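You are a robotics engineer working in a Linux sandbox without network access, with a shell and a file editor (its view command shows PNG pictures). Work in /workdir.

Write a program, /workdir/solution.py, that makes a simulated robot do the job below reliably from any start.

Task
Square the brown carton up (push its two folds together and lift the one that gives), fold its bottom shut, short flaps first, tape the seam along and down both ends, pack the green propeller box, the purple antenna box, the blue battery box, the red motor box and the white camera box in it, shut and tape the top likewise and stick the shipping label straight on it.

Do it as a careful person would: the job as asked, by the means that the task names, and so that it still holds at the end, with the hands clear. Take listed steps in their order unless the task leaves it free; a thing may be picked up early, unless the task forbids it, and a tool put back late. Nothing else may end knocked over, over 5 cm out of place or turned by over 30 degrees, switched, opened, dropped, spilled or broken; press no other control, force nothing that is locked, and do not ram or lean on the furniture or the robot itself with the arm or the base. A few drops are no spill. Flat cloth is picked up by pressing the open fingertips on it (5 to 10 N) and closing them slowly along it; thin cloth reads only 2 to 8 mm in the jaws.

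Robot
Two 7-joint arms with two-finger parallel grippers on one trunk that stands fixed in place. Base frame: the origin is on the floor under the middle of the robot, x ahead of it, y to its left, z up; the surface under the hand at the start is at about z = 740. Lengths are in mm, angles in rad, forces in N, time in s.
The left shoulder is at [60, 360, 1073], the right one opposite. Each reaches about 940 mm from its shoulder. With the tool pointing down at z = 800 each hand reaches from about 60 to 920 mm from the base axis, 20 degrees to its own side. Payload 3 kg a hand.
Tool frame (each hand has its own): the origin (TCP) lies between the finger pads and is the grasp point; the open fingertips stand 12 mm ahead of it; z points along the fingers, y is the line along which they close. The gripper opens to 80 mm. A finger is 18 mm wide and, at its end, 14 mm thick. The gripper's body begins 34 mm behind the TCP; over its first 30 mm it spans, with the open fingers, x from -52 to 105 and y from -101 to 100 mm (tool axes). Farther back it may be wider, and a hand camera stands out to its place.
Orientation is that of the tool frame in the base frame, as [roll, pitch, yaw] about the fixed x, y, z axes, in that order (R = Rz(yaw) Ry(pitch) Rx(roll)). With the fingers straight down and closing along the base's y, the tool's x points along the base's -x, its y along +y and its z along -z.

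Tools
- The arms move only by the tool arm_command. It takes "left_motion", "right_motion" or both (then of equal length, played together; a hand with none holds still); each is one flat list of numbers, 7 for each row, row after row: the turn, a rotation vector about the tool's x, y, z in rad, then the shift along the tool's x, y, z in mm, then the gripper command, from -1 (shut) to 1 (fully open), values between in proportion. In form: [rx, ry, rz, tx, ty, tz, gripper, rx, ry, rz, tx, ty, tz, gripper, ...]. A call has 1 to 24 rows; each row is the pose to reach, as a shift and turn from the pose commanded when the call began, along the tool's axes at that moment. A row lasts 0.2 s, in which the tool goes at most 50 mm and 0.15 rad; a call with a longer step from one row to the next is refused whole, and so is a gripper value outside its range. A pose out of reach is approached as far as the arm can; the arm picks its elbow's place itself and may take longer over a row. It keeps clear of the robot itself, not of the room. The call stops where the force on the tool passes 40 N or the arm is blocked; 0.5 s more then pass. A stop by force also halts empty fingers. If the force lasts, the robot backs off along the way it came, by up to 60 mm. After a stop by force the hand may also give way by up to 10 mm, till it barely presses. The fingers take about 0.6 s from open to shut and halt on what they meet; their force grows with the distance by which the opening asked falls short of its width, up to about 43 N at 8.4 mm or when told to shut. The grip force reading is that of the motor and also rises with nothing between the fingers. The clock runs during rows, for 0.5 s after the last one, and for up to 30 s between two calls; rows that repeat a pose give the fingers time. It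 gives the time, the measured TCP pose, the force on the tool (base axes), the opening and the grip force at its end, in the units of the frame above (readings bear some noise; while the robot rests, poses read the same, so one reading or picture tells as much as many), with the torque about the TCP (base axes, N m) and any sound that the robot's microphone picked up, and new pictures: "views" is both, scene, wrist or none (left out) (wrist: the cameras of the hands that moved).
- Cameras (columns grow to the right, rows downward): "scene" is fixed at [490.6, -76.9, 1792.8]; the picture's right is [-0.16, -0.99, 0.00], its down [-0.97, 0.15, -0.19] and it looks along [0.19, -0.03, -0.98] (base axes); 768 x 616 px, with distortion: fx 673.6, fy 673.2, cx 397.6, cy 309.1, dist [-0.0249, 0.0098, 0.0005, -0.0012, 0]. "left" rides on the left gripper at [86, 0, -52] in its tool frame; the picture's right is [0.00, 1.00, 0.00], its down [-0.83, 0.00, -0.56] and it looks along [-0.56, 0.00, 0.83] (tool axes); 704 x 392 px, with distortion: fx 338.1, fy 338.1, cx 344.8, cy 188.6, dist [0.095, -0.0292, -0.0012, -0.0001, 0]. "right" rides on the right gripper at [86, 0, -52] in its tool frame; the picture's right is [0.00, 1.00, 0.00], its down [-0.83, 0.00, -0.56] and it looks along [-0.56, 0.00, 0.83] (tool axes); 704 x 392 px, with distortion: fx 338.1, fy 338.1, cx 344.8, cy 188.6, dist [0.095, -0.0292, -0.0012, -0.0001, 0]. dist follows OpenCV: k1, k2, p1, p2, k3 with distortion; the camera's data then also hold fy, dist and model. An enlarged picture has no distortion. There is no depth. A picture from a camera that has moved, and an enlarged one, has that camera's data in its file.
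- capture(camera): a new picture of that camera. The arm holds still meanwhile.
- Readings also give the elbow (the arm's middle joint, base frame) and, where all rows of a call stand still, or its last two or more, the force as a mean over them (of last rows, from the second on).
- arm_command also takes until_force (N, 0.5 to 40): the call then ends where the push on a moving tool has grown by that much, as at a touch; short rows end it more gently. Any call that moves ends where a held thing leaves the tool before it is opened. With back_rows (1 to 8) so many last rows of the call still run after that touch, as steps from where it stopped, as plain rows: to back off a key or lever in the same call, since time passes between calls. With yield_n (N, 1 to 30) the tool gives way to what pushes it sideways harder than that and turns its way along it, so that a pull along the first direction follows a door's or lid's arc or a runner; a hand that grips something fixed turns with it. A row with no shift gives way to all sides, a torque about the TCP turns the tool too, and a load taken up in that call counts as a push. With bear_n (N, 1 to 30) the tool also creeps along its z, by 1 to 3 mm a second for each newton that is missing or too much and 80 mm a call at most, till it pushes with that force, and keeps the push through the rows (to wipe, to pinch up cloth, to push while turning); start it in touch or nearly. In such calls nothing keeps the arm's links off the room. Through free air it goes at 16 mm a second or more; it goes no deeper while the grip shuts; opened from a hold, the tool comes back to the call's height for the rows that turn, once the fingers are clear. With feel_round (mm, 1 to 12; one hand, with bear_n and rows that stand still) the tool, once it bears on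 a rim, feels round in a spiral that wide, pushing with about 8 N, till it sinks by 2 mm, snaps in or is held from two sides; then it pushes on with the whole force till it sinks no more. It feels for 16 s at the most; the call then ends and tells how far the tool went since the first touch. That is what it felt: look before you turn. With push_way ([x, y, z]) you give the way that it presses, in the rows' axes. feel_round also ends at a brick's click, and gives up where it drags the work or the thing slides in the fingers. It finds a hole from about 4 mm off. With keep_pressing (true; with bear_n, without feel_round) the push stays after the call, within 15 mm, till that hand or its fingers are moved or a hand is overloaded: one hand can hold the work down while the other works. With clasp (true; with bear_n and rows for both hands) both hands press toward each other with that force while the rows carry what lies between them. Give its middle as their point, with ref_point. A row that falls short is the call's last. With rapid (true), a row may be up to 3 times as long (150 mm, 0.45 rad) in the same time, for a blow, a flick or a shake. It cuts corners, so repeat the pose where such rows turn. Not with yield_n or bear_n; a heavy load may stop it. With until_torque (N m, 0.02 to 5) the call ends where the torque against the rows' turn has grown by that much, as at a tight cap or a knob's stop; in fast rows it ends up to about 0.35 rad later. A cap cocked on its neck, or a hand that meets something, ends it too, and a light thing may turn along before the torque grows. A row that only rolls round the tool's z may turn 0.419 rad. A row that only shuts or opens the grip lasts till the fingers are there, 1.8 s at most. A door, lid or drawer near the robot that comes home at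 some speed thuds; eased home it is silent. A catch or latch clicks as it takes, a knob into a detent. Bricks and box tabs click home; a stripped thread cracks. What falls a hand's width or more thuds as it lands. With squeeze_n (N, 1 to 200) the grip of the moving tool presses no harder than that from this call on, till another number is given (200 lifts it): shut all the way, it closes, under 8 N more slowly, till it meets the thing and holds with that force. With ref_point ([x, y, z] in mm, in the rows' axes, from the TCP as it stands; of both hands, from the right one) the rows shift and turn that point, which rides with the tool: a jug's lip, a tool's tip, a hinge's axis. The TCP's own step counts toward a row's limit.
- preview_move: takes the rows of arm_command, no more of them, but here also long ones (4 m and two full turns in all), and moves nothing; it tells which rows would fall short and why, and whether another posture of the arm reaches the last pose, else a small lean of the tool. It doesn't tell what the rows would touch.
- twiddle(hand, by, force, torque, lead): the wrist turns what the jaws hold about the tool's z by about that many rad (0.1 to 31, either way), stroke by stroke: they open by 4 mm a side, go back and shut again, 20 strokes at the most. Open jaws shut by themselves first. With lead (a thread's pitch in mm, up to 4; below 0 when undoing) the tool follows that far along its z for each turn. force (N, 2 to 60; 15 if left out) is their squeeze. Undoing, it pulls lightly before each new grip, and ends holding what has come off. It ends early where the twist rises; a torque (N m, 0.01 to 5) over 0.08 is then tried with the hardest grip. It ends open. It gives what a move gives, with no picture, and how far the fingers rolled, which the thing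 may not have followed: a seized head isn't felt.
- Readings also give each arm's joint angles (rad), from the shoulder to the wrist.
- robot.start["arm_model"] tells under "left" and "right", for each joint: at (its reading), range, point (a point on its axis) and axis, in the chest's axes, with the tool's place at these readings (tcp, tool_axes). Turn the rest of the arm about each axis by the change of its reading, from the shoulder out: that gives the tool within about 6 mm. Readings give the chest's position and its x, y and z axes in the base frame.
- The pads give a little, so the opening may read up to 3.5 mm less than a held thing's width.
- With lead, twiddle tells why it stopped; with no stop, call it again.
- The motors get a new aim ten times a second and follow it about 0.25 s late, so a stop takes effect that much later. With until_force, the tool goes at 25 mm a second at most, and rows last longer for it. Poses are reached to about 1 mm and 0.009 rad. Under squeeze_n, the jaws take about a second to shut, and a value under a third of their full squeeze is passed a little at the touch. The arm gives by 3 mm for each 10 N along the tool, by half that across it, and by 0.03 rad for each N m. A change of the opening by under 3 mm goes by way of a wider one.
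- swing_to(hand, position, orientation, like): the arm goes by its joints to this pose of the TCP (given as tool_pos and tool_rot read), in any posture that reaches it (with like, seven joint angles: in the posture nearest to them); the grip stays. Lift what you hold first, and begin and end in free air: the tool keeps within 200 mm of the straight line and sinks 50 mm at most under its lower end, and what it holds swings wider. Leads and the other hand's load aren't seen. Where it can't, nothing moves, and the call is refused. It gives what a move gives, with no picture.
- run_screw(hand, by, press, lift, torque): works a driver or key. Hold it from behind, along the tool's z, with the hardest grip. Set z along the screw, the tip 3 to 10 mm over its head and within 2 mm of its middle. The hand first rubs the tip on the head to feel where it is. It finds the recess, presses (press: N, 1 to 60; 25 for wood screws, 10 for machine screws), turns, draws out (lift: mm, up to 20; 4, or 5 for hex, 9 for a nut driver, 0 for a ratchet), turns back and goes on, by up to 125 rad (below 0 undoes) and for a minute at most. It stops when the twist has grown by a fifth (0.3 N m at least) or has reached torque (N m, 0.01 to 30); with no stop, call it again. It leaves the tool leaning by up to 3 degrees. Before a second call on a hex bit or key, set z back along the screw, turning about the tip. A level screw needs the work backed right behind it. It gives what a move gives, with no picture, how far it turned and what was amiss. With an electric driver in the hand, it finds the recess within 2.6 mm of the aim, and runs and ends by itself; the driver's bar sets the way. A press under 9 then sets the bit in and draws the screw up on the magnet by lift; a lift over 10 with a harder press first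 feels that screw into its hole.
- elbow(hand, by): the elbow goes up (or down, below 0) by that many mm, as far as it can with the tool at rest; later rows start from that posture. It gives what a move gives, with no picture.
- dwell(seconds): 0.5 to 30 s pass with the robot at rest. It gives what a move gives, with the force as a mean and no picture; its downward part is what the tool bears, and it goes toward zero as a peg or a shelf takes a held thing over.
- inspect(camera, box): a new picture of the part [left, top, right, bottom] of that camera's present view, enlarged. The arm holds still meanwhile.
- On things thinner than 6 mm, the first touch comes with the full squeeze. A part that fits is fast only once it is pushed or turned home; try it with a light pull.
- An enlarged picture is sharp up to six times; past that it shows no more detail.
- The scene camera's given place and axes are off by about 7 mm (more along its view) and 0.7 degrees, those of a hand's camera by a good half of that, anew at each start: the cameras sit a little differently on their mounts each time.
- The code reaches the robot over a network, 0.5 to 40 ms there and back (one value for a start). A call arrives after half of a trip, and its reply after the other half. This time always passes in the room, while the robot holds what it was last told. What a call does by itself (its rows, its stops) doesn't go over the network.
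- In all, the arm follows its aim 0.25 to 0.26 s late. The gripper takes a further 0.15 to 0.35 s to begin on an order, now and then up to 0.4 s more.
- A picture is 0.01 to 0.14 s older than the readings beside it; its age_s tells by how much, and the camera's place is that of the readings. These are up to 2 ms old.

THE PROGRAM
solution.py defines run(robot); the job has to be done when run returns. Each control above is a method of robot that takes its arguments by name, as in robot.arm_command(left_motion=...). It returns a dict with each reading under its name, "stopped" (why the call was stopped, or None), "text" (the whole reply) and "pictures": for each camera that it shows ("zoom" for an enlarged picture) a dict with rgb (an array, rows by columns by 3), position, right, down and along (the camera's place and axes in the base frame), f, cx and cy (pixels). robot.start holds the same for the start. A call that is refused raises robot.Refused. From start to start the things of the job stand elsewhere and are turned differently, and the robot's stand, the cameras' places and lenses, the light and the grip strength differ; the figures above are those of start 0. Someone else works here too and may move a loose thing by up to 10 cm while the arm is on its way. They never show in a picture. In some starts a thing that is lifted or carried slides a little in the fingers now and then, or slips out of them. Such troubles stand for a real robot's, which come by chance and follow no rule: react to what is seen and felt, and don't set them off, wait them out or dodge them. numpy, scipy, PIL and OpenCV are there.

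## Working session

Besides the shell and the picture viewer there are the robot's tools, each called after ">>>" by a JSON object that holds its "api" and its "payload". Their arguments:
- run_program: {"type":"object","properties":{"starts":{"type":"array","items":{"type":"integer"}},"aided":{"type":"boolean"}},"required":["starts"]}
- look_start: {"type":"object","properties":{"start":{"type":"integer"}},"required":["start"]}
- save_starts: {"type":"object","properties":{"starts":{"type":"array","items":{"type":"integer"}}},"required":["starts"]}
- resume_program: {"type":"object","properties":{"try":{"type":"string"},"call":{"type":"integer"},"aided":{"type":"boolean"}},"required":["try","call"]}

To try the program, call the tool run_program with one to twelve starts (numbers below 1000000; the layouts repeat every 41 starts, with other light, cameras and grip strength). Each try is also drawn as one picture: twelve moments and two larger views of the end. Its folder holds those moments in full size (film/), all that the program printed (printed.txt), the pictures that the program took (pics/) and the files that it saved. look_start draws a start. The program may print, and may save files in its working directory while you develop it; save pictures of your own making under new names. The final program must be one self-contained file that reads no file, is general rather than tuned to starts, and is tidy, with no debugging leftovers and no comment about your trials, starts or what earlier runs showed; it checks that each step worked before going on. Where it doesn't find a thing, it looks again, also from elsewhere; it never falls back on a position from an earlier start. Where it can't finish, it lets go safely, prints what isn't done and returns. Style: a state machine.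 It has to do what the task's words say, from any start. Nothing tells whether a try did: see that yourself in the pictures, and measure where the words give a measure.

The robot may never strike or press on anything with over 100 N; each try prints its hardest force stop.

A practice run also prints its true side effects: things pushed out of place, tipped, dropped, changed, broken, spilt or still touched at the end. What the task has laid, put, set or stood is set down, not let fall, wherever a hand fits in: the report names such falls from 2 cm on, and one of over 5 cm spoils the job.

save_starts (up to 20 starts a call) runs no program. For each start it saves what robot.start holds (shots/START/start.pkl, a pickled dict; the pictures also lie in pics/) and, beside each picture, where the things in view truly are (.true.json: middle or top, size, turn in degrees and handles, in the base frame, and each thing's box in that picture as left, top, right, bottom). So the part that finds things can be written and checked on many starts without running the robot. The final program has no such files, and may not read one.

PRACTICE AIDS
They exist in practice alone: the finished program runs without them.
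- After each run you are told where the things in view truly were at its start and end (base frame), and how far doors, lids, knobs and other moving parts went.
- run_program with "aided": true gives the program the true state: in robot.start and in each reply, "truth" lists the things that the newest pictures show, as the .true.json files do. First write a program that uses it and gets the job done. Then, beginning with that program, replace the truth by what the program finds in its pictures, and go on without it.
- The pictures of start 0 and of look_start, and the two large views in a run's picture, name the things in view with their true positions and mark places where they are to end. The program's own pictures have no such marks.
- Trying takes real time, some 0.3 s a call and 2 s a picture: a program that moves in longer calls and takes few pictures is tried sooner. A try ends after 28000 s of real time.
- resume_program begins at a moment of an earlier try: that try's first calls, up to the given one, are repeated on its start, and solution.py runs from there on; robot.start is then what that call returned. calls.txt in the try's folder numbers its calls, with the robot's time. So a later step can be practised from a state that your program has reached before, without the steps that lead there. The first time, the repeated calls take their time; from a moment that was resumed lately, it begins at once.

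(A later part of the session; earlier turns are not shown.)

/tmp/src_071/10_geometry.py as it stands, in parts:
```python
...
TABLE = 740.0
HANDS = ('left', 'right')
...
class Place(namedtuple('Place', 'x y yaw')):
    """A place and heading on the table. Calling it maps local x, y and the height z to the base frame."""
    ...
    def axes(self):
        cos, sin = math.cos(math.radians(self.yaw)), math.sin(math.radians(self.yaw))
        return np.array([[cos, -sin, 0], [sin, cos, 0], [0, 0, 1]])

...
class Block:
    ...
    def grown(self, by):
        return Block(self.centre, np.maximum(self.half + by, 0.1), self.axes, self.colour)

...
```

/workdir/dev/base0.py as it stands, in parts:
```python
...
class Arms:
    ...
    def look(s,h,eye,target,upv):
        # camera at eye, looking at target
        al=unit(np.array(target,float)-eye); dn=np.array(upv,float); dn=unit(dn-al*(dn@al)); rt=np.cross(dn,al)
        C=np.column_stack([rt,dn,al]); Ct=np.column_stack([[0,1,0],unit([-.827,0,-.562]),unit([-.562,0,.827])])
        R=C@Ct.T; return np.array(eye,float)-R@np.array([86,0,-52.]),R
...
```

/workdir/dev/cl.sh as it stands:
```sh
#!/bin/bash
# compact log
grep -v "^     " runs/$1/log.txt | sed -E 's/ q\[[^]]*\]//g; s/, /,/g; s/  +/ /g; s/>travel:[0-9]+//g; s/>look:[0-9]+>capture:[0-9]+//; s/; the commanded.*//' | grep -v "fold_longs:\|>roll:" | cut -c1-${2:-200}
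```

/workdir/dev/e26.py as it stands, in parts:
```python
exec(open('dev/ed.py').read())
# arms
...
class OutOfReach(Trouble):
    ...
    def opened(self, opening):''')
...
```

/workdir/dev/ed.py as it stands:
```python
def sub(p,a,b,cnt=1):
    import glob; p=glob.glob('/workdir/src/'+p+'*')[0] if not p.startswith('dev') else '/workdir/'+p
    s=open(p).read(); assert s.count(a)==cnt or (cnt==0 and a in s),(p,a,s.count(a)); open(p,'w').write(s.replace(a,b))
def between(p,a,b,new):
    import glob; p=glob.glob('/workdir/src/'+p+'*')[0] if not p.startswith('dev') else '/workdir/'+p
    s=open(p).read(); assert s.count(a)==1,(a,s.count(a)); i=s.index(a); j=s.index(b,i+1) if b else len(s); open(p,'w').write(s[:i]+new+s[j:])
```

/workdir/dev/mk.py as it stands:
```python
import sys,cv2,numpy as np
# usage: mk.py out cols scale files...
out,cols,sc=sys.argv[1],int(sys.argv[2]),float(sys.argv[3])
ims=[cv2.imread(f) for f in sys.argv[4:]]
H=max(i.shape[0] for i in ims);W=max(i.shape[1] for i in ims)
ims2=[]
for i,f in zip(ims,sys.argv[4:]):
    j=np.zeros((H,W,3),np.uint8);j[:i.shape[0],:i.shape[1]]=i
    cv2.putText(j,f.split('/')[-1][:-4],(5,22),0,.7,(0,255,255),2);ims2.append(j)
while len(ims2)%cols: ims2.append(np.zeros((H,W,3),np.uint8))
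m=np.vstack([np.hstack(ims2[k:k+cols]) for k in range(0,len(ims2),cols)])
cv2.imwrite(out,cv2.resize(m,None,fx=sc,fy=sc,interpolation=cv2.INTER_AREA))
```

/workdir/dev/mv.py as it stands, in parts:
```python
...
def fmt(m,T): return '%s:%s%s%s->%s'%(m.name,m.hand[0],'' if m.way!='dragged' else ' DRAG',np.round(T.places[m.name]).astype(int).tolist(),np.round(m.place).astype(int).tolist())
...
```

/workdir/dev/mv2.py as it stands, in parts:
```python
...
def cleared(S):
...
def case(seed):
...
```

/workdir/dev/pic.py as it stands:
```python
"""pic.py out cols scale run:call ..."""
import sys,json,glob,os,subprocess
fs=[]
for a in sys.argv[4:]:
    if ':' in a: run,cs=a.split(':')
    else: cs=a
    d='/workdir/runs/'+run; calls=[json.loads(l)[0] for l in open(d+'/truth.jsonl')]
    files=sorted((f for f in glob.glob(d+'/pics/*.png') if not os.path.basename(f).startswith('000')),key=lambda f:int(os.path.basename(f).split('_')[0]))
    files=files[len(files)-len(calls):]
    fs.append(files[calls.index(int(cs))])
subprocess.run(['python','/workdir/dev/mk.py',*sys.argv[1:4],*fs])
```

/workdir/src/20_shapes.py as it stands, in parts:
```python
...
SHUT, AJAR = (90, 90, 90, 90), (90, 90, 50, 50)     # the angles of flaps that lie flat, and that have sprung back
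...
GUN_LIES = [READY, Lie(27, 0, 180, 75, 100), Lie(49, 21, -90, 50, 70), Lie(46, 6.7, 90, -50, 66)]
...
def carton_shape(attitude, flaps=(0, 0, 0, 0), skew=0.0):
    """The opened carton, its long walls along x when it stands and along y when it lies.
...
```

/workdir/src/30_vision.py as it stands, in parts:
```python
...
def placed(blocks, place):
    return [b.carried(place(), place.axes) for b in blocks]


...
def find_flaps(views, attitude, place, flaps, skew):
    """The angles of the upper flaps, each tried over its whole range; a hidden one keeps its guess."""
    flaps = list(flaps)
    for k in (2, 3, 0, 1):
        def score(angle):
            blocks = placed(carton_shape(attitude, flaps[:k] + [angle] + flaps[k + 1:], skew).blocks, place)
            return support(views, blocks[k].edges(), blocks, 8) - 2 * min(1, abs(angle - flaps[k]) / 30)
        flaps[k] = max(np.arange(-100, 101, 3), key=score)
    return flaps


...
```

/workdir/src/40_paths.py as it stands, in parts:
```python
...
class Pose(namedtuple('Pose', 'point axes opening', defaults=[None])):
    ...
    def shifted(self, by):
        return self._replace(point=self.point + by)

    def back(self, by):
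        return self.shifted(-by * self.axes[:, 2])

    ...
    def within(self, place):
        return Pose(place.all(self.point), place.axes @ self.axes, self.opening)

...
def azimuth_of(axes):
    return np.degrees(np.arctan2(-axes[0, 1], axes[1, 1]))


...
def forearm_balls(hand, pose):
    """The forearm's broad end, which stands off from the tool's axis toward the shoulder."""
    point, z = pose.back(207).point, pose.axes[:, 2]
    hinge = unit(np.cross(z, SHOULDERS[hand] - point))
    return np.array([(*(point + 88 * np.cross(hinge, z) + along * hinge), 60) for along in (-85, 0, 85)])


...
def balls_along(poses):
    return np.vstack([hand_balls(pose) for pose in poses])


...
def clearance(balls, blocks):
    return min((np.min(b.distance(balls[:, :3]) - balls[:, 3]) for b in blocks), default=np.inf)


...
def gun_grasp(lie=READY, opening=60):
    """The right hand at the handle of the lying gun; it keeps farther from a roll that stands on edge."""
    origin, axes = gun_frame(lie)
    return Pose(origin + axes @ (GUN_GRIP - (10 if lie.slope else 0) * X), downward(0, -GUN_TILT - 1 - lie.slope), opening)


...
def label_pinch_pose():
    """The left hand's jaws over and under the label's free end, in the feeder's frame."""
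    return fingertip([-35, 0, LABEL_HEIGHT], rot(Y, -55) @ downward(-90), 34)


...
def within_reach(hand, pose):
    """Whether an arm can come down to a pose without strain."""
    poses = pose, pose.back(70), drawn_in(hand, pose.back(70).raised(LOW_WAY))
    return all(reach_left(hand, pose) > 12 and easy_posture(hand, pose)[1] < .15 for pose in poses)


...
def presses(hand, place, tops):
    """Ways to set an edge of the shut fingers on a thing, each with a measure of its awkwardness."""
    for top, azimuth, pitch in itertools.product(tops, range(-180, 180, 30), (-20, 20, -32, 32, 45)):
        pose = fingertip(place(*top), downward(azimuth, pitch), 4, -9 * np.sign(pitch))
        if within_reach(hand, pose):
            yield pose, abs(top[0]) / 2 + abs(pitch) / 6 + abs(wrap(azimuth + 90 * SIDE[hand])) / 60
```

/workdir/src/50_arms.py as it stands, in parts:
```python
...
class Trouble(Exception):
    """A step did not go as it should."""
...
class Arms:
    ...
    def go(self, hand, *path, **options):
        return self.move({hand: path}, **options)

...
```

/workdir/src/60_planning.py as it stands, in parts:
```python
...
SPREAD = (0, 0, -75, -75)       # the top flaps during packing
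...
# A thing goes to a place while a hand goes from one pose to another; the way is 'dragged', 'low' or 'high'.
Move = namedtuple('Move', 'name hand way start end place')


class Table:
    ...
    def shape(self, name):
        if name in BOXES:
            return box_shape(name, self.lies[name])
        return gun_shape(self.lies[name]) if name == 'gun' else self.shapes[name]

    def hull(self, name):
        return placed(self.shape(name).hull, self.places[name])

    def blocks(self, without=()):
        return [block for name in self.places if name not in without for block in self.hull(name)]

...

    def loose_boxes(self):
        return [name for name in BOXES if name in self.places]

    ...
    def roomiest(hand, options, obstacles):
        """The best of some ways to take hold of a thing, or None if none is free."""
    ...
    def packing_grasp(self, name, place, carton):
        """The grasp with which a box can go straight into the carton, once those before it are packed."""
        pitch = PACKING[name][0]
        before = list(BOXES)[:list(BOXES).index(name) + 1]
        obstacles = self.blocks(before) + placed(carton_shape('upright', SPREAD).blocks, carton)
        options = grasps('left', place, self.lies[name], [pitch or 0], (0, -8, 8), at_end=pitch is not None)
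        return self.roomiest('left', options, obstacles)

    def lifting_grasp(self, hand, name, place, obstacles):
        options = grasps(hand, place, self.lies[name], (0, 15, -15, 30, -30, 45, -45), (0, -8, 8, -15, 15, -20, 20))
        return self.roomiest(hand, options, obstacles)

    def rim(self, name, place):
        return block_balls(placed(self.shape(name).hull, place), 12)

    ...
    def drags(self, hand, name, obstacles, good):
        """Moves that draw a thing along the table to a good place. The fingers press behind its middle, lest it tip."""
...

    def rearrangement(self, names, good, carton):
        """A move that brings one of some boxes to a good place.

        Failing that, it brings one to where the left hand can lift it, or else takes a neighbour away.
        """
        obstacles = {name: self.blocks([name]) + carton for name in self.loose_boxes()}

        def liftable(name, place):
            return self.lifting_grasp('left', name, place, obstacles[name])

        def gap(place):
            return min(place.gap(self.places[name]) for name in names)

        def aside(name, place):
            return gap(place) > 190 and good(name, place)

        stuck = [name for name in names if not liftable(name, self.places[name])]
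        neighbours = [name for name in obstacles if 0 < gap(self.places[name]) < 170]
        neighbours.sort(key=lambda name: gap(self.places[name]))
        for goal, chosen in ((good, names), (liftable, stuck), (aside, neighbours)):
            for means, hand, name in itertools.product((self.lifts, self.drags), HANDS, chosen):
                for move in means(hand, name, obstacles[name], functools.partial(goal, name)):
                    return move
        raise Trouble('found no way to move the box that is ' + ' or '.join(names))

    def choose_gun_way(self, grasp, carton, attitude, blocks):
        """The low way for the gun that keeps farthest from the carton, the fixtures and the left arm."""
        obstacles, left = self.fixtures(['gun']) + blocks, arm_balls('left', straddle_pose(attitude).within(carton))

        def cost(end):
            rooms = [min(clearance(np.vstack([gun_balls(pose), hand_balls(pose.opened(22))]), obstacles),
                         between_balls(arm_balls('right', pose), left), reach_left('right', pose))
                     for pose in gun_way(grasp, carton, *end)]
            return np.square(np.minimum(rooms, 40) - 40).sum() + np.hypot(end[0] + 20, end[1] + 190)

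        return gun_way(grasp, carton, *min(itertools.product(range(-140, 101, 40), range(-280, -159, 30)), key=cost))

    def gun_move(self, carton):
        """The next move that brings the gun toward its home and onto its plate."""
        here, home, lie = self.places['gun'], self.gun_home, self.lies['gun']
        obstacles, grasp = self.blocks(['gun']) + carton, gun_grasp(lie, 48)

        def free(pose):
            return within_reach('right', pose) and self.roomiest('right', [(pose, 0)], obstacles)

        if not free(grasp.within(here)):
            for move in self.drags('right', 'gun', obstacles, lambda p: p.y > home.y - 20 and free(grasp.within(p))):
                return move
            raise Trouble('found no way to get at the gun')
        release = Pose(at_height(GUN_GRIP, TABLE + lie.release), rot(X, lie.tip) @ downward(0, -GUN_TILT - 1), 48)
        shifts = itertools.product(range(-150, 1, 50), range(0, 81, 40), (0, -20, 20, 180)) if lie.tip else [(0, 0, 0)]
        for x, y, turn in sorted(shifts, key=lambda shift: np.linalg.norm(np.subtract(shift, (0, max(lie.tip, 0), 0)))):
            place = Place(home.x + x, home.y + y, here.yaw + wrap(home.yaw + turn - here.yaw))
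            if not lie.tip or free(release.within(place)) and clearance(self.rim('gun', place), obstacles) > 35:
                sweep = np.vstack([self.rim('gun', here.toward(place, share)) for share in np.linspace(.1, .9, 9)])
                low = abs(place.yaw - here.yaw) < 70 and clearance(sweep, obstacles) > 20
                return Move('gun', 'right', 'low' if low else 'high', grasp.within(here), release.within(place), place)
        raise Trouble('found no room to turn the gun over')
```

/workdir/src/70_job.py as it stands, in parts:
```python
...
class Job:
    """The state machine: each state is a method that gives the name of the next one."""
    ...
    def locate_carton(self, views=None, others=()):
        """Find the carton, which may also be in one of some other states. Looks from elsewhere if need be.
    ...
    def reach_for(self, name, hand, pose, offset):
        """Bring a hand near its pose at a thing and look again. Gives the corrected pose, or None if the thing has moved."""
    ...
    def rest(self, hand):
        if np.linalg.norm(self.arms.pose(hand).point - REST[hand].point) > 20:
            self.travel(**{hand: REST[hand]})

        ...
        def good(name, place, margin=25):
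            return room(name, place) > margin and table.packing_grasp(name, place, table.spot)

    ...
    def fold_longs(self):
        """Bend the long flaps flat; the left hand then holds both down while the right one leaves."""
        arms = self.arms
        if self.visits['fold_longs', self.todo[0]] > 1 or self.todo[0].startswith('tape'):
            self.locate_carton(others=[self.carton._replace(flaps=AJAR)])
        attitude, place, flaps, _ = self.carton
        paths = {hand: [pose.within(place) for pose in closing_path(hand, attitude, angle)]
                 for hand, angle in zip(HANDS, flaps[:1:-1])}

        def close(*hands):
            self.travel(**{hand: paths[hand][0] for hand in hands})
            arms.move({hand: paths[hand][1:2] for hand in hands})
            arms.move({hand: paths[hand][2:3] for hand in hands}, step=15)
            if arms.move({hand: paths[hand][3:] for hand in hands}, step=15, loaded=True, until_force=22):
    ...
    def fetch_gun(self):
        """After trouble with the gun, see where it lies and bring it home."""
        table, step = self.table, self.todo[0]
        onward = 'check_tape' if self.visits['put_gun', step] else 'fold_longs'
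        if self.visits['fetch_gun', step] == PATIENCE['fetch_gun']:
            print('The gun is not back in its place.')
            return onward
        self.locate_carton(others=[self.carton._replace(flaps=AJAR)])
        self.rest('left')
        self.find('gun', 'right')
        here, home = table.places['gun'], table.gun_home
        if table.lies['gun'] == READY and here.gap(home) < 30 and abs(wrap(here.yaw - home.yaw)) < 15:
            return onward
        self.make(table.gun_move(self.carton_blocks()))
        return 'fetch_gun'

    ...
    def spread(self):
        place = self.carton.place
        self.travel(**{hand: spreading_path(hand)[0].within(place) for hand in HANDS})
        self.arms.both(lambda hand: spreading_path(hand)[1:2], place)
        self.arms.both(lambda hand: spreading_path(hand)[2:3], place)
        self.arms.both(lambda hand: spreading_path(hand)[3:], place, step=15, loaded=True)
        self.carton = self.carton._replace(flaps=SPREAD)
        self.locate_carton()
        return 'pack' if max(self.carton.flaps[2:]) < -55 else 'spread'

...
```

```bash
cd /workdir && cat > /tmp/e.py <<'E'
exec(open('dev/ed.py').read())
between('60','    def rearrangement(','    def choose_gun_way','''    def rearrangement(self, names, good, carton):
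        """A move that brings one of some boxes to a good place.

        Failing that, it brings one to where the left hand can lift it, or else takes a neighbour away.
        """
        def liftable(name, place):
            return self.lifting_grasp('left', name, place, self.obstacles(name, carton))

        def gap(place):
            return min(place.gap(self.places[name]) for name in names)

        def aside(name, place):
            return gap(place) > 190 and good(name, place)

        stuck = [name for name in names if not liftable(name, self.places[name])]
        neighbours = [name for name in self.loose_boxes() if 0 < gap(self.places[name]) < 170]
        neighbours.sort(key=lambda name: gap(self.places[name]))
        for slack, (goal, chosen) in itertools.product(SLACKS, ((good, names), (liftable, stuck), (aside, neighbours))):
            for means, hand, name in itertools.product((self.lifts, self.drags), HANDS, chosen):
                for move in means(hand, name, self.obstacles(name, carton, slack), functools.partial(goal, name)):
                    return move
        raise Trouble('found no way to move the box that is ' + ' or '.join(names))

''')
sub('60','''    def loose_boxes(self):''','''    def obstacles(self, name, carton, slack=0):
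        """What a hand has to keep clear of while it moves a thing. The slack takes from the margins."""
        return [block.grown(-slack) for block in self.blocks([name]) + carton]

    def loose_boxes(self):''')
sub('60','''Move = namedtuple('Move', 'name hand way start end place')
''','''Move = namedtuple('Move', 'name hand way start end place')
SLACKS = (0, 5, 10)             # by which the margins round things shrink where no move is found
''')
between('60','        obstacles, grasp = self.blocks([\'gun\']) + carton','        release = ','''        grasp = gun_grasp(lie, 48)

        def free(pose, slack=0):
            return within_reach('right', pose) and self.roomiest('right', [(pose, 0)], self.obstacles('gun', carton, slack))

        for slack in SLACKS:
            if free(grasp.within(here), slack):
                break
            for move in self.drags('right', 'gun', self.obstacles('gun', carton, slack),
                                   lambda place: place.y > home.y - 20 and free(grasp.within(place))):
                return move
        else:
            raise Trouble('found no way to get at the gun')
        obstacles = self.obstacles('gun', carton)
''')
sub('70',"""        onward = 'check_tape' if self.visits['put_gun', step] else 'fold_longs'
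""","""        taped = self.visits['put_gun', step]
        onward = 'check_tape' if taped else 'fold_longs'
""")
sub('70',"""        self.locate_carton(others=[self.carton._replace(flaps=AJAR)])
        self.rest('left')""","""        self.locate_carton(others=[] if taped else [self.carton._replace(flaps=AJAR)])
        self.rest('left')""")
sub('30',"""    for k in (2, 3, 0, 1):
        def score""","""    for k in (2, 3) if min(flaps[2:]) > 12 else (2, 3, 0, 1):
        def score""")
sub('70',"""        return 'pack' if max(self.carton.flaps[2:]) < -55 else 'spread'""","""        return 'pack' if max(self.carton.flaps[2:]) < -55 or self.visits['spread', self.todo[0]] > 2 else 'spread'""")
E
python /tmp/e.py; export OMP_NUM_THREADS=1; python dev/mv2.py 77 132 187 200 | cut -c1-300
cat > /tmp/t.py <<'E'
import sys; sys.argv=['x']; __name__='y'
exec(open('/workdir/dev/mv2.py').read())
T=cleared(39); del T.places['green']; T.places['purple']=Place(801,171,31); cb=placed(carton_shape('upright',SPREAD).blocks,T.spot)
print(T.places)
try:
    for i in range(4):
        if T.packing_grasp('purple',T.places['purple'],T.spot): break
        m=T.rearrangement(['purple'],lambda b,p:T.packing_grasp(b,p,T.spot),cb); print(fmt(m,T)); T.places[m.name]=m.place
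except Trouble as e: print(e)
T=cleared(2); T.gun_home=T.places['gun']; T.places['gun']=Place(690,-279,-126); T.lies['gun']=GUN_LIES[2]
cb=placed(carton_shape('inverted',SHUT).blocks,Place(513,-141,32))
for i in range(3):
    t0=time.time()
    try: m=T.gun_move(cb)
    except Trouble as e: print(e); break
    print(m.way,m.start.point,m.place,time.time()-t0); T.places['gun']=m.place
E
python /tmp/t.py
```

```text
77 36 green 9s TROUBLE green at [668.0,-116.0,69.0]
132 9 white 9s TROUBLE white at [569.0,-4.0,103.0]
187 23 blue 2s blue:l[707,12,191]->[685,75,180]
200 36 green 8s blue:l[676,61,-4]->[405,220,0] green:l DRAG[675,-86,77]->[636,6,77]
{'gun': Place(x=np.float64(628.4799999999999), y=np.float64(-542.495), yaw=np.float64(-6.483437196427432)), 'feeder': Place(x=798.0, y=10.0, yaw=1.0), 'board': Place(x=np.float64(856.78), y=np.float64(-348.5), yaw=np.float64(2.7964752563808912)), 'shirts': Place(x=685.0, y=298.0, yaw=0), 'purple': Place(x=801, y=171, yaw=31), 'blue': Place(x=np.float64(460.0), y=np.float64(270.0), yaw=np.float64(-360.0)), 'red': Place(x=np.float64(660.0), y=np.float64(20.0), yaw=np.float64(-45.00000000000001)), 'white': Place(x=569.0, y=125.0, yaw=248.0)}
found no way to move the box that is purple
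found no way to get at the gun
```

```bash
cd /workdir && cat > /tmp/t.py <<'E'
import sys; sys.argv=['x']; __name__='y'
exec(open('/workdir/dev/mv2.py').read())
def dbg(T,name,cb,hands=HANDS):
    here=T.places[name]
    for hand in hands:
        opts=list(presses(hand,here,T.shape(name).tops))
        rooms=[]
        for pose,aw in opts:
            balls = balls_along([pose, pose.back(30), pose.back(70), pose.shifted(40 * Z), pose.shifted(90 * Z)]); balls = np.vstack([balls, forearm_balls(hand, pose)])
            r={n:round(clearance(balls,T.hull(n))) for n in T.places if n!=name}; r['carton']=round(clearance(balls,cb)); r['table']=round(np.min(balls[:,2]-balls[:,3])-TABLE)
            k=min(r,key=r.get); rooms.append((r[k],k,round(azimuth_of(pose.axes)),round(np.degrees(np.arccos(-pose.axes[2,2])))))
        print(hand,'presses',len(opts),sorted(rooms)[::-1][:5])
    print({n:round(clearance(T.rim(name,here),T.hull(n))) for n in T.places if n!=name},round(clearance(T.rim(name,here),cb)))
T=cleared(39); del T.places['green']; T.places['purple']=Place(801,171,31); cb=placed(carton_shape('upright',SPREAD).blocks,T.spot)
dbg(T,'purple',cb)
for s in (77,132):
    S,T,name,cb=case(s); print(T.spot,T.places[name]); dbg(T,name,cb)
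T=cleared(2); T.gun_home=T.places['gun']; T.places['gun']=Place(690,-279,-126); T.lies['gun']=GUN_LIES[2]
cb=placed(carton_shape('inverted',SHUT).blocks,Place(513,-141,32)); dbg(T,'gun',cb,['right']); print(T.gun_home)
E
export OMP_NUM_THREADS=1; python /tmp/t.py; grep -h "REC" runs/06*/log.txt runs/07*/log.txt | grep -v "gun\|False" | head -30 | cut -c1-150
```

```text
left presses 86 [(14, 'shirts', -90, 20), (-1, 'shirts', 60, 32), (-1, 'shirts', 60, 20), (-1, 'shirts', -120, 32), (-1, 'shirts', -120, 20)]
right presses 0 []
{'gun': 629, 'feeder': 67, 'board': 283, 'shirts': -5, 'blue': 275, 'red': 138, 'white': 163} 235
Place(x=526, y=-230, yaw=26) Place(x=np.float64(667.5678075441286), y=np.float64(-115.7542811720722), yaw=68.84486996900846)
left presses 85 [(-10, 'feeder', 90, 20), (-10, 'feeder', -60, 20), (-10, 'feeder', -90, 20), (-10, 'feeder', -90, 20), (-11, 'feeder', 60, 32)]
right presses 137 [(3, 'carton', -180, 32), (-8, 'carton', -180, 20), (-10, 'feeder', 150, 20), (-10, 'feeder', 150, 20), (-10, 'feeder', 120, 20)]
{'gun': 412, 'feeder': 27, 'board': 121, 'shirts': 200, 'purple': 165, 'blue': 103, 'red': 270, 'white': 297} 18
Place(x=550, y=-155, yaw=26) Place(x=np.float64(569.1748711000164), y=np.float64(-4.237432232257802), yaw=102.94229385829829)
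left presses 139 [(-6, 'carton', 30, 45), (-7, 'carton', 60, 45), (-7, 'carton', 30, 45), (-8, 'carton', 120, 45), (-8, 'carton', 90, 45)]
right presses 138 [(-8, 'carton', 120, 45), (-8, 'carton', 90, 45), (-9, 'carton', 120, 45), (-9, 'carton', 90, 45), (-9, 'carton', 90, 32)]
{'gun': 507, 'feeder': 169, 'board': 284, 'shirts': 169} 24
right presses 48 [(112, 'table', -60, 45), (111, 'carton', 120, 20), (108, 'carton', -90, 45), (104, 'table', 120, 32), (102, 'board', 150, 32)]
{'feeder': 158, 'board': 43, 'shirts': 382, 'green': 391, 'purple': 568, 'blue': 473, 'red': 239, 'white': 405} 83
Place(x=np.float64(686.015), y=np.float64(-554.595), yaw=np.float64(6.382983557021379))
   REC green True [746.7, 134.1, 25.5] err [999.0] cpu 0.2 true []
   REC purple True [784.4, 1.9, 0.8] err [999.0] cpu 0.2 true []
   REC blue True [556.5, 231.8, -134.7] err [999.0] cpu 0.2 true []
   REC red True [660.0, 39.6, 22.7] err [999.0] cpu 0.3 true []
   REC white True [605.8, 125.8, 1.0] err [999.0] cpu 0.3 true []
   REC green True [747.0, 97.0, 93.6] err [-0.0, -5.0, 0.6] cpu 0.3 true ([747.0, 102.0, 752.0], -87.0, 0)
   REC blue True [756.1, -7.2, 114.2] err [-4.9, 3.8, 0.2] cpu 0.2 true ([761.0, -11.0, 756.0], 114.0, 0)
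   REC red True [604.1, 3.5, 28.1] err [1.1, -5.5, 0.1] cpu 0.1 true ([603.0, 9.0, 757.0], 208.0, 0)
   REC feeder True [800.3, 167.2, 29.4] err [4.3, 1.2, 0.4] cpu 0.5 true ([796.0, 166.0, 815.0], 29.0, 0)
   REC feeder True [883.3, 61.5, 4.0] err [25.3, 1.5, 1.0] cpu 0.2 true ([858.0, 60.0, 813.0], 3.0, 5)
```

```bash
cd /workdir && for r in runs/071_* runs/069_*; do echo $r; grep -A14 -m1 "STATE peel" $r/log.txt | grep -i "peel:\|rec feeder" | grep -v "capture\|rise\|rest:" | sed -E 's/ q\[[^]]*\]//g; s/, /,/g; s/  +/ /g; s/>travel:[0-9]+//g; s/; the commanded.*//' | cut -c1-150 | tail -n +2; done 2>/dev/null | head -90
```

```text
runs/071_start15
runs/071_start28
 rec feeder True [802.9,124.2,-1.8] err [1.9,0.2,-0.8] cpu 0.2 true ([801.0,124.0,815.0],-1.0,0)
456 t846 peel:2083 | L [722.7,126.0,847.0] F[-0.5,0.8,0.8] o34.0
457 t847 peel:2084 | L [733.4,127.7,839.1] F[-0.2,0.0,-0.6] o34.0
458 t848 peel:2085 | L [758.2,126.4,821.9] F[-0.2,-0.2,0.3] o34.0
459 t849 peel:2086 | L [758.9,126.4,826.8] F[-0.5,0.2,-0.3] o34.0
runs/071_start3
514 t994 elbow peel:2079>reach_for:1621 | L [723.7,-11.8,903.8] F[-0.6,-0.2,-0.5] o34.1 TEXT left hand OOR: row 1
 rec feeder True [806.3,7.2,13.9] err [2.3,1.2,0.9] cpu 0.2 true ([804.0,6.0,815.0],13.0,0)
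516 t996 peel:2083 | L [726.5,-13.3,845.4] F[0.3,0.5,-0.2] o34.1
517 t997 peel:2084 | L [739.1,-9.3,838.9] F[-0.1,-0.5,0.4] o34.1
518 t998 peel:2085 | L [762.5,-2.9,821.5] F[-0.3,-0.3,0.2] o34.1
runs/071_start33
runs/071_start35
runs/071_start36
444 t848 elbow peel:2079>reach_for:1621 | L [670.4,-61.2,900.8] F[0.8,0.2,-0.3] o34.3 TEXT left hand OOR: row 1
 rec feeder True [756.3,-50.4,5.3] err [1.3,0.6,-0.7] cpu 0.3 true ([755.0,-51.0,815.0],6.0,0)
446 t850 peel:2083 | L [675.0,-57.9,848.5] F[1.0,0.1,0.8] o34.3
447 t850 peel:2084 | L [686.2,-57.5,837.3] F[-0.8,-0.1,0.3] o34.3
448 t852 peel:2085 | L [710.7,-54.7,820.2] F[-0.4,0.4,-0.6] o34.3
runs/071_start39
runs/071_start7
430 t836 elbow peel:2079>reach_for:1621 | L [791.8,57.0,901.6] F[0.2,0.5,-0.5] o34.0 TEXT left hand OOR: row 1
 rec feeder True [881.0,62.6,2.9] err [2.0,0.6,-0.1] cpu 0.2 true ([879.0,62.0,815.0],3.0,0)
432 t837 peel:2083 | L [799.9,59.6,847.3] F[-0.3,0.5,-0.7] o34.0
433 t838 peel:2084 | L [810.7,58.9,838.5] F[0.1,-0.3,0.2] o34.0
434 t839 peel:2085 | L [835.2,60.2,822.2] F[0.2,-0.4,0.5] o34.0
runs/069_start15
runs/069_start2
runs/069_start20
501 t972 elbow peel:2061>reach_for:1604 | L [791.0,97.5,899.3] F[0.3,0.5,0.5] o33.6 TEXT left hand OOR: row 1 // hardest press of base,trunk or arm so
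 rec feeder True [875.4,104.0,6.3] err [2.4,-0.0,-0.7] cpu 0.2 true ([873.0,104.0,815.0],7.0,0)
503 t973 peel:2065 | L [794.3,93.1,846.4] F[0.3,-0.8,0.3] o33.6 TEXT hardest press of base,trunk or arm so far: 46 N
504 t974 peel:2066 | L [807.3,96.5,839.9] F[0.0,0.0,0.4] o33.6 TEXT hardest press of base,trunk or arm so far: 46 N
505 t975 peel:2067 | L [831.4,100.4,823.3] F[-0.4,-0.2,0.0] o33.6 TEXT hardest press of base,trunk or arm so far: 46 N
runs/069_start28
runs/069_start33
runs/069_start36
runs/069_start39
runs/069_start7
```

```bash
cd /workdir && for r in runs/071_start{28,3,36,7} runs/069_start20 $(ls -d runs/06[0-8]*); do grep "peel:" $r/log.txt | grep -v "capture\|rise\|rest:\|reach_for" | head -6 | tail -3| sed -E 's/ q\[[^]]*\]//g; s/, /,/g; s/  +/ /g; s/>travel:[0-9]+//g; s/; the commanded.*//; s/TEXT hardest.*//' | cut -c1-170 | sed "s|^|${r#runs/} |"; done 2>/dev/null | head -50; python dev/pic.py /tmp/p.png 2 1 071_start7:431 071_start36:445 2>&1 | tail -1
```

```text
071_start28 459 t849 peel:2086 | L [758.9,126.4,826.8] F[-0.5,0.2,-0.3] o34.0
071_start28 460 t852 peel:2087 | L [759.1,126.0,834.2] F[0.8,-1.7,2.1] o0.3
071_start28 461 t856 peel:2088 | L [738.5,126.5,942.7] F[-0.8,0.6,0.1] o0.3
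071_start3 519 t999 peel:2086 | L [762.8,-2.8,826.5] F[-0.2,0.3,0.5] o34.1
071_start3 520 t1001 peel:2087 | L [763.4,-3.3,833.7] F[-0.4,0.0,3.2] o0.3
071_start3 521 t1006 peel:2088 | L [744.1,-7.7,942.5] F[0.1,0.3,-1.0] o0.3
071_start36 449 t852 peel:2086 | L [710.3,-54.9,825.2] F[0.3,0.8,0.0] o34.3
071_start36 450 t855 peel:2087 | L [710.9,-55.4,834.1] F[1.5,-0.5,6.2] o0.5
071_start36 451 t860 peel:2088 | L [692.0,-56.3,940.3] F[-0.4,0.2,-0.5] o0.3
071_start7 435 t840 peel:2086 | L [834.7,59.7,826.9] F[0.4,-1.1,-0.2] o34.0
071_start7 436 t841 peel:2087 | L [833.7,59.0,833.7] F[-2.4,2.7,13.5] o0.7 STOP stopped in row 1 (left hand): the force on the tool passed its limit at 40 N (the readings are from a
071_start7 445 t857 peel:2083 | L [801.8,55.1,849.0] F[-0.3,-0.1,0.3] o33.9
069_start20 506 t976 peel:2068 | L [830.9,100.6,827.7] F[-0.2,-0.5,0.4] o33.6 
069_start20 507 t978 peel:2069 | L [831.6,99.9,834.6] F[0.6,-2.2,2.5] o0.3 
069_start20 508 t983 peel:2070 | L [812.0,98.9,942.9] F[0.7,0.5,0.1] o0.3 
```

View /tmp/p.png

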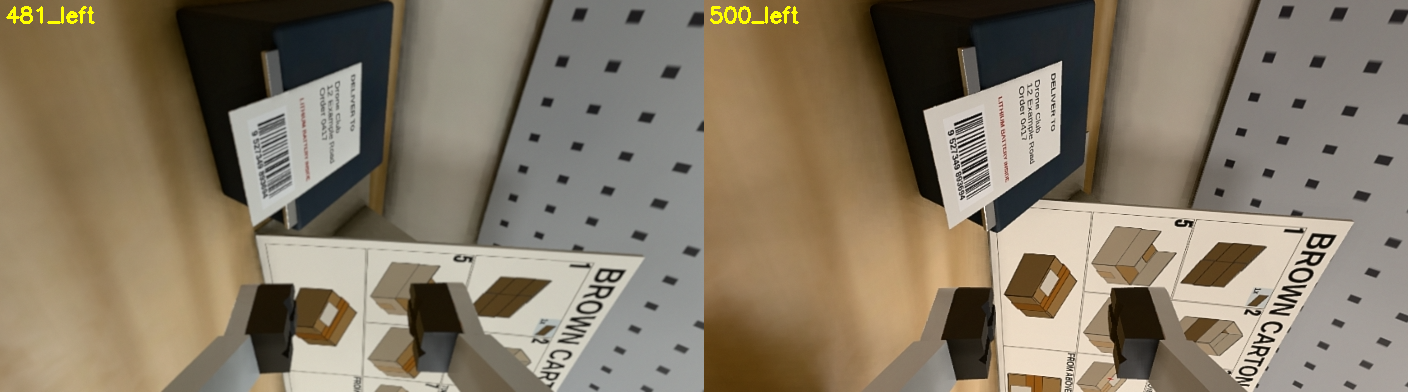

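```bash
cd /workdir && cat dev/build.py; ls dev/x*.py; cat dev/x3.py | head -30
```

```text
"""build.py [final] [stop=state:n] [max=n] [resume=runs/xxx:call]"""
import sys,glob,json
o=dict(a.split('=') if '=' in a else (a,1) for a in sys.argv[1:])
s=''.join(open(f).read()+('\n' if i else '\n') for i,f in enumerate(sorted(glob.glob('/workdir/src/[1-9]*.py'))))
import re
s=re.sub(r'\n{4,}','\n\n\n',s).rstrip('\n')+'\n'
if 'final' not in o:
    saved=[]; first=0
    if 'resume' in o:
        for one in o['resume'].split(','):
            d,c=one.split(':'); first=int(c)
            if not d.startswith('runs'): d='runs/'+d
            x=[x for x in map(json.loads,open(f'/workdir/{d}/states.jsonl')) if x[0]==first][0 if 'firststate' in o else -1]
            if 'state' in o: x[1]=o['state']
            x.append(float(re.findall(r'STATE \w+ call %d t (\d+)'%first,open(f'/workdir/{d}/log.txt').read())[0]))
            saved.append(x)
    if 'exp' in o: s+='\n'+open('/workdir/dev/'+o['exp']).read()
    st=o.get('stop','none:1').split(':')
    s+=f"\nSAVED={saved!r}\nFIRST_CALL={first}\nSTOP_AT=[{st[0]!r},{int(st[1]) if len(st)>1 else 1}]\nMAX_TROUBLE={int(o.get('max',99))}\n"+open('/workdir/dev/wrap.py').read()
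open('/workdir/solution.py','w').write(s); compile(s,'solution.py','exec'); print(len(s.splitlines()),'lines')
dev/x1.py
dev/x2.py
dev/x3.py
def exp(self):
    arms=self.arms
    arms.travel(REST)
    arms.go('right',Pose(REST['right'].point,downward(0,-19)))
    def preview(hand,poses):
        start=arms.pose(hand); n=[]
        for row in poses:
            n+=[*Rotation.from_matrix(start.axes.T@row.axes).as_rotvec(),*(row.point-start.point)@start.axes,-.45]
        try: t=self.robot._r.preview_move(**{hand+'_motion':[float(x) for x in n]})['text']
        except self.robot.Refused as e: t='REF '+str(e)
        return t
    out=open('prev.txt','w')
    for yaw in (0,10,20):
        for x in (502,526,550,574):
            for y in (-245,-200,-155,-110,-65):
                for att in MIDDLE:
                    pl=Place(x,y,yaw); R=lambda x,up,lean,y=0: gun_pose(x,top_of(att)+up,lean,y).within(pl)
                    P=[drawn_in('right',R(70,70,0,-150)),R(FAR_WALL+20,35,FAR_LEAN),R(FAR_WALL+16,-50,FAR_LEAN),R(FAR_WALL,12,FAR_LEAN),R(99,12,0),R(10,12,0),R(-25,12,-14),R(-50,12,-28),R(-76,12,-40),R(-102,12,-50),R(-131,12,-60),R(-131,-7,NEAR_LEAN),R(-FAR_WALL,-50,NEAR_LEAN),R(-FAR_WALL-4,-50,CUTTING_LEAN),R(-FAR_WALL-30,-50,CUTTING_LEAN),R(-FAR_WALL-40,40,-20)]
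                    print(repr((x,y,yaw,att,preview('right',P))),file=out,flush=True)
    raise _Stop
Job.exp=exp
```

```bash
cd /workdir && cat > dev/x4.py <<'E'
def clear(self):
    arms = self.arms
    self.rest('right')
    for i in range(2):
        pose = label_pinch_pose().within(self.table.places['feeder'])
        pose = self.reach_for('feeder', 'left', pose, 50 * Z - 50 * pose.axes[:, 2])
        if pose: break
    feeder = self.table.places['feeder']
    arms.go('left', pose.back(45))
    arms.go('left', pose.back(30))
    arms.go('left', pose, step=8, loaded=True)
    for up in (14, 12, 10, 8):
        arms.go('left', pose.shifted(up * Z), loaded=True)
        arms.go('left', *[pose.shifted(up * Z).opened(0)]*3, squeeze_n=200, loaded=True)
        self.eyes.look('left')
        arms.go('left', *[pose.shifted(up * Z)]*3, loaded=True)
    raise _Stop
Job.clear=clear
E
python dev/build.py exp=x4.py
```

```text
2409 lines
```

>>> {"api": "run_program", "payload": {"starts": [7,36], "aided": true}}

```text
start 7: the program ran to its end; ended at 62 s after 38 calls; force stops 0; side effects: order label is still touched; picture: runs/076_start7/film.png
truly, at the start (base frame, mm): brown carton middle [640.0, -178.0, 742.0], turned -64.0 degrees; green propeller box middle [668.0, 95.0, 752.0], turned -103.0 degrees; brown carton inside top [600.0, -198.0, 818.0], turned -64.0 degrees; purple antenna box middle [592.0, 2.0, 753.0], turned -171.0 degrees; blue battery box middle [745.0, 3.0, 756.0], turned 24.0 degrees; red motor box middle [721.0, 168.0, 757.0], turned -92.0 degrees; white camera box middle [544.0, 145.0, 756.0], turned -69.0 degrees; shipping label middle [879.0, 62.0, 815.0], turned -87.0 degrees; brown carton back bottom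 flap middle [626.0, -352.0, 751.0], turned to 0.0 degrees (shut 90.0, open 0.0); folded orange t-shirt middle [735.0, 353.0, 792.0], turned -90.0 degrees; brown carton back wall middle [706.0, -313.0, 751.0], turned to 178.0 degrees (shut 90.0, open 0.0); brown carton front bottom flap middle [560.0, -217.0, 742.0], turned to 0.0 degrees (shut 90.0, open 0.0); folded orange t-shirt middle [735.0, 348.0, 771.0], turned -89.0 degrees; brown carton left bottom flap middle [551.0, -188.0, 748.0], turned to 0.0 degrees (shut 90.0, open 0.0); folded orange t-shirt middle [735.0, 354.0, 750.0], turned -91.0 degrees; brown carton left wall middle [627.0, -151.0, 748.0], turned to 2.0 degrees (shut 90.0, open 0.0)
truly, at the end (base frame, mm): brown carton middle [640.0, -178.0, 742.0], turned -64.0 degrees; green propeller box middle [668.0, 95.0, 752.0], turned -103.0 degrees; brown carton inside top [600.0, -198.0, 818.0], turned -64.0 degrees; purple antenna box middle [592.0, 2.0, 753.0], turned -171.0 degrees; blue battery box middle [747.0, 3.0, 756.0], turned 23.0 degrees; red motor box middle [721.0, 168.0, 757.0], turned -92.0 degrees; white camera box middle [544.0, 145.0, 756.0], turned -69.0 degrees; shipping label middle [883.0, 63.0, 816.0], turned -87.0 degrees; label feeder middle [913.0, 63.0, 777.0], turned -87.0 degrees; brown carton left top flap middle [703.0, -114.0, 748.0], turned to 0.0 degrees (shut 90.0, open 0.0); brown carton front top flap middle [720.0, -139.0, 742.0], turned to 0.0 degrees (shut 90.0, open 0.0); brown carton left wall middle [627.0, -151.0, 748.0], turned to 2.0 degrees (shut 90.0, open 0.0); folded orange t-shirt middle [735.0, 348.0, 771.0], turned -89.0 degrees; folded orange t-shirt middle [735.0, 353.0, 792.0], turned -90.0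 degrees; carton leaflet middle [995.0, -250.0, 873.0], turned -86.0 degrees; brown carton back top flap middle [786.0, -274.0, 751.0], turned to 0.0 degrees (shut 90.0, open 0.0)
truly, parts that move: brown carton back bottom flap turns from 90 (shut) to 0 (open) degrees: 0 at the start, 0 to 0 on the way, 0 at the end; brown carton back wall turns from 90 (shut) to 0 (open) degrees: 178 at the start, 178 to 178 on the way, 178 at the end; brown carton front bottom flap turns from 90 (shut) to 0 (open) degrees: 0 at the start, 0 to 0 on the way, 0 at the end; brown carton left bottom flap turns from 90 (shut) to 0 (open) degrees: 0 at the start, 0 to 0 on the way, 0 at the end; brown carton left wall turns from 90 (shut) to 0 (open) degrees: 2 at the start, 2 to 2 on the way, 2 at the end; brown carton right bottom flap turns from 90 (shut) to 0 (open) degrees: -0 at the start, -0 to -0 on the way, -0 at the end; brown carton right wall turns from 90 (shut) to 0 (open) degrees: 2 at the start, 2 to 2 on the way, 2 at the end; brown carton left top flap turns from 90 (shut) to 0 (open) degrees: 0 at the start, 0 to 0 on the way, 0 at the end
end t 62 calls 38

start 36: the program ran to its end; ended at 63 s after 39 calls; force stops 0; side effects: none; picture: runs/076_start36/film.png
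truly, at the start (base frame, mm): brown carton middle [578.0, -248.0, 742.0], turned -100.0 degrees; green propeller box middle [650.0, -68.0, 752.0], turned 1.0 degrees; brown carton inside top [534.0, -240.0, 818.0], turned -100.0 degrees; purple antenna box middle [509.0, 56.0, 753.0], turned -69.0 degrees; blue battery box middle [776.0, 61.0, 756.0], turned -94.0 degrees; red motor box middle [495.0, -44.0, 757.0], turned -112.0 degrees; white camera box middle [571.0, -34.0, 756.0], turned 56.0 degrees; shipping label middle [755.0, -51.0, 815.0], turned -84.0 degrees; brown carton back bottom flap middle [466.0, -381.0, 751.0], turned to 0.0 degrees (shut 90.0, open 0.0); brown carton front bottom flap middle [491.0, -233.0, 742.0], turned to 0.0 degrees (shut 90.0, open 0.0); brown carton back wall middle [553.0, -396.0, 751.0], turned to 178.0 degrees (shut 90.0, open 0.0); brown carton left bottom flap middle [500.0, -204.0, 748.0], turned to 0.0 degrees (shut 90.0, open 0.0); brown carton left wall middle [583.0, -218.0, 748.0], turned to 2.0 degrees (shut 90.0, open 0.0); brown carton back top flap middle [641.0, -411.0, 751.0], turned to 0.0 degrees (shut 90.0, open 0.0); folded orange t-shirt middle [635.0, 253.0, 792.0], turned -90.0 degrees; brown carton front top flap middle [666.0, -263.0, 742.0], turned to 0.0 degrees (shut 90.0, open 0.0)
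truly, at the end (base frame, mm): green propeller box middle [650.0, -68.0, 752.0], turned 1.0 degrees; brown carton inside top [534.0, -240.0, 818.0], turned -100.0 degrees; purple antenna box middle [509.0, 56.0, 753.0], turned -69.0 degrees; blue battery box middle [776.0, 61.0, 756.0], turned -94.0 degrees; red motor box middle [495.0, -44.0, 757.0], turned -112.0 degrees; white camera box middle [571.0, -34.0, 756.0], turned 56.0 degrees; shipping label middle [767.0, -50.0, 815.0], turned -84.0 degrees; label feeder middle [788.0, -48.0, 777.0], turned -84.0 degrees; brown carton left top flap middle [667.0, -232.0, 748.0], turned to 0.0 degrees (shut 90.0, open 0.0); brown carton left wall middle [583.0, -218.0, 748.0], turned to 2.0 degrees (shut 90.0, open 0.0); brown carton front top flap middle [666.0, -263.0, 742.0], turned to 0.0 degrees (shut 90.0, open 0.0); brown carton left bottom flap middle [500.0, -204.0, 748.0], turned to 0.0 degrees (shut 90.0, open 0.0); brown carton front bottom flap middle [491.0, -233.0, 742.0], turned to 0.0 degrees (shut 90.0, open 0.0); folded orange t-shirt middle [635.0, 248.0, 771.0], turned -89.0 degrees; folded orange t-shirt middle [635.0, 253.0, 792.0], turned -90.0 degrees; folded orange t-shirt middle [635.0, 254.0, 750.0], turned -91.0 degrees
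truly, parts that move: brown carton back bottom flap turns from 90 (shut) to 0 (open) degrees: 0 at the start, 0 to 0 on the way, 0 at the end; brown carton front bottom flap turns from 90 (shut) to 0 (open) degrees: 0 at the start, 0 to 0 on the way, 0 at the end; brown carton back wall turns from 90 (shut) to 0 (open) degrees: 178 at the start, 178 to 178 on the way, 178 at the end; brown carton left bottom flap turns from 90 (shut) to 0 (open) degrees: 0 at the start, 0 to 0 on the way, 0 at the end; brown carton left wall turns from 90 (shut) to 0 (open) degrees: 2 at the start, 2 to 2 on the way, 2 at the end; brown carton back top flap turns from 90 (shut) to 0 (open) degrees: 0 at the start, 0 to 0 on the way, 0 at the end; brown carton front top flap turns from 90 (shut) to 0 (open) degrees: 0 at the start, 0 to 0 on the way, 0 at the end; brown carton right wall turns from 90 (shut) to 0 (open) degrees: 2 at the start, 2 to 2 on the way, 2 at the end
end t 63 calls 39
```

```bash
cd /workdir && for r in 076_start7 076_start36; do dev/cl.sh $r 150| tail -21 | grep -v capture; done; grep capture runs/076_start7/log.txt | tail -4 | cut -c1-10;  python dev/pic.py /tmp/p.png 2 1 076_start7:25 076_start7:37 076_start36:26 076_start36:38 2>&1 | tail -1
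```

```text
18 t41 clear:2276>reach_for:1726 | L [792.8,57.1,901.3] F[0.9,-0.4,0.7] o33.6
20 t42 clear:2279 | L [798.4,56.8,846.9] F[0.3,-0.1,0.0] o33.6
21 t43 clear:2280 | L [811.3,59.2,837.9] F[0.2,0.9,0.3] o33.6
22 t44 clear:2281 | L [834.2,60.8,826.2] F[-1.0,1.9,12.1] o33.6
23 t45 clear:2283 | L [835.5,59.3,835.0] F[0.0,-1.1,0.5] o33.6
24 t47 clear:2284 | L [836.5,60.0,836.2] F[-0.7,1.3,2.3] o0.1
26 t48 clear:2286 | L [836.5,59.9,834.7] F[0.0,0.5,0.2] o34.4
27 t49 clear:2283 | L [836.5,60.0,832.5] F[0.0,-0.5,1.0] o34.4
28 t50 clear:2284 | L [835.9,59.2,836.6] F[-4.4,0.7,6.0] o0.1
30 t52 clear:2286 | L [836.2,59.6,836.9] F[-0.1,1.1,0.0] o34.3
31 t53 clear:2283 | L [836.2,59.2,831.1] F[-0.3,-0.8,0.1] o34.3
32 t55 clear:2284 | L [836.0,58.7,836.9] F[-4.7,0.9,7.9] o0.3
34 t57 clear:2286 | L [836.3,58.8,836.4] F[0.0,-0.5,0.6] o34.3
35 t58 clear:2283 | L [835.6,59.7,830.0] F[-0.1,-0.1,0.3] o34.3
36 t59 clear:2284 | L [837.7,60.5,834.3] F[0.1,1.6,7.7] o0.2
38 t62 clear:2286 | L [838.0,60.0,834.9] F[-0.6,0.3,-0.7] o34.1
19 t44 clear:2276>reach_for:1726 | L [670.1,-57.3,900.6] F[0.1,0.5,0.7] o33.8
21 t45 clear:2279 | L [673.1,-59.6,847.4] F[0.4,1.0,0.3] o33.8
22 t46 clear:2280 | L [685.5,-57.6,839.3] F[-0.4,-0.8,0.2] o33.8
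23 t47 clear:2281 | L [709.9,-55.1,821.6] F[0.5,-0.2,-0.1] o33.8
24 t48 clear:2283 | L [709.9,-55.1,835.2] F[0.4,-0.5,-0.3] o33.8
25 t49 clear:2284 | L [707.4,-55.8,837.1] F[-6.6,0.7,4.4] o0.4
27 t51 clear:2286 | L [707.4,-55.6,836.8] F[0.4,0.4,0.0] o34.4
28 t52 clear:2283 | L [709.8,-54.5,833.9] F[-0.5,1.2,-0.1] o34.3
29 t54 clear:2284 | L [710.1,-54.5,834.2] F[-0.8,0.9,2.5] o0.0
31 t55 clear:2286 | L [710.8,-54.5,838.7] F[0.9,1.8,9.3] o32.1
32 t56 clear:2283 | L [710.5,-54.5,838.3] F[1.4,2.0,13.7] o31.5
33 t58 clear:2284 | L [710.1,-55.4,832.5] F[1.0,-0.7,0.5] o0.0
35 t59 clear:2286 | L [710.1,-55.1,831.8] F[-0.2,-0.5,0.5] o33.8
36 t60 clear:2283 | L [710.0,-54.9,829.7] F[-0.2,-0.8,0.2] o33.8
37 t62 clear:2284 | L [710.1,-55.0,829.8] F[0.2,-0.6,0.0] o0.0
39 t63 clear:2286 | L [710.0,-55.0,829.8] F[0.5,1.2,-0.6] o34.0
25 t47 cap
29 t50 cap
33 t55 cap
37 t59 cap
```

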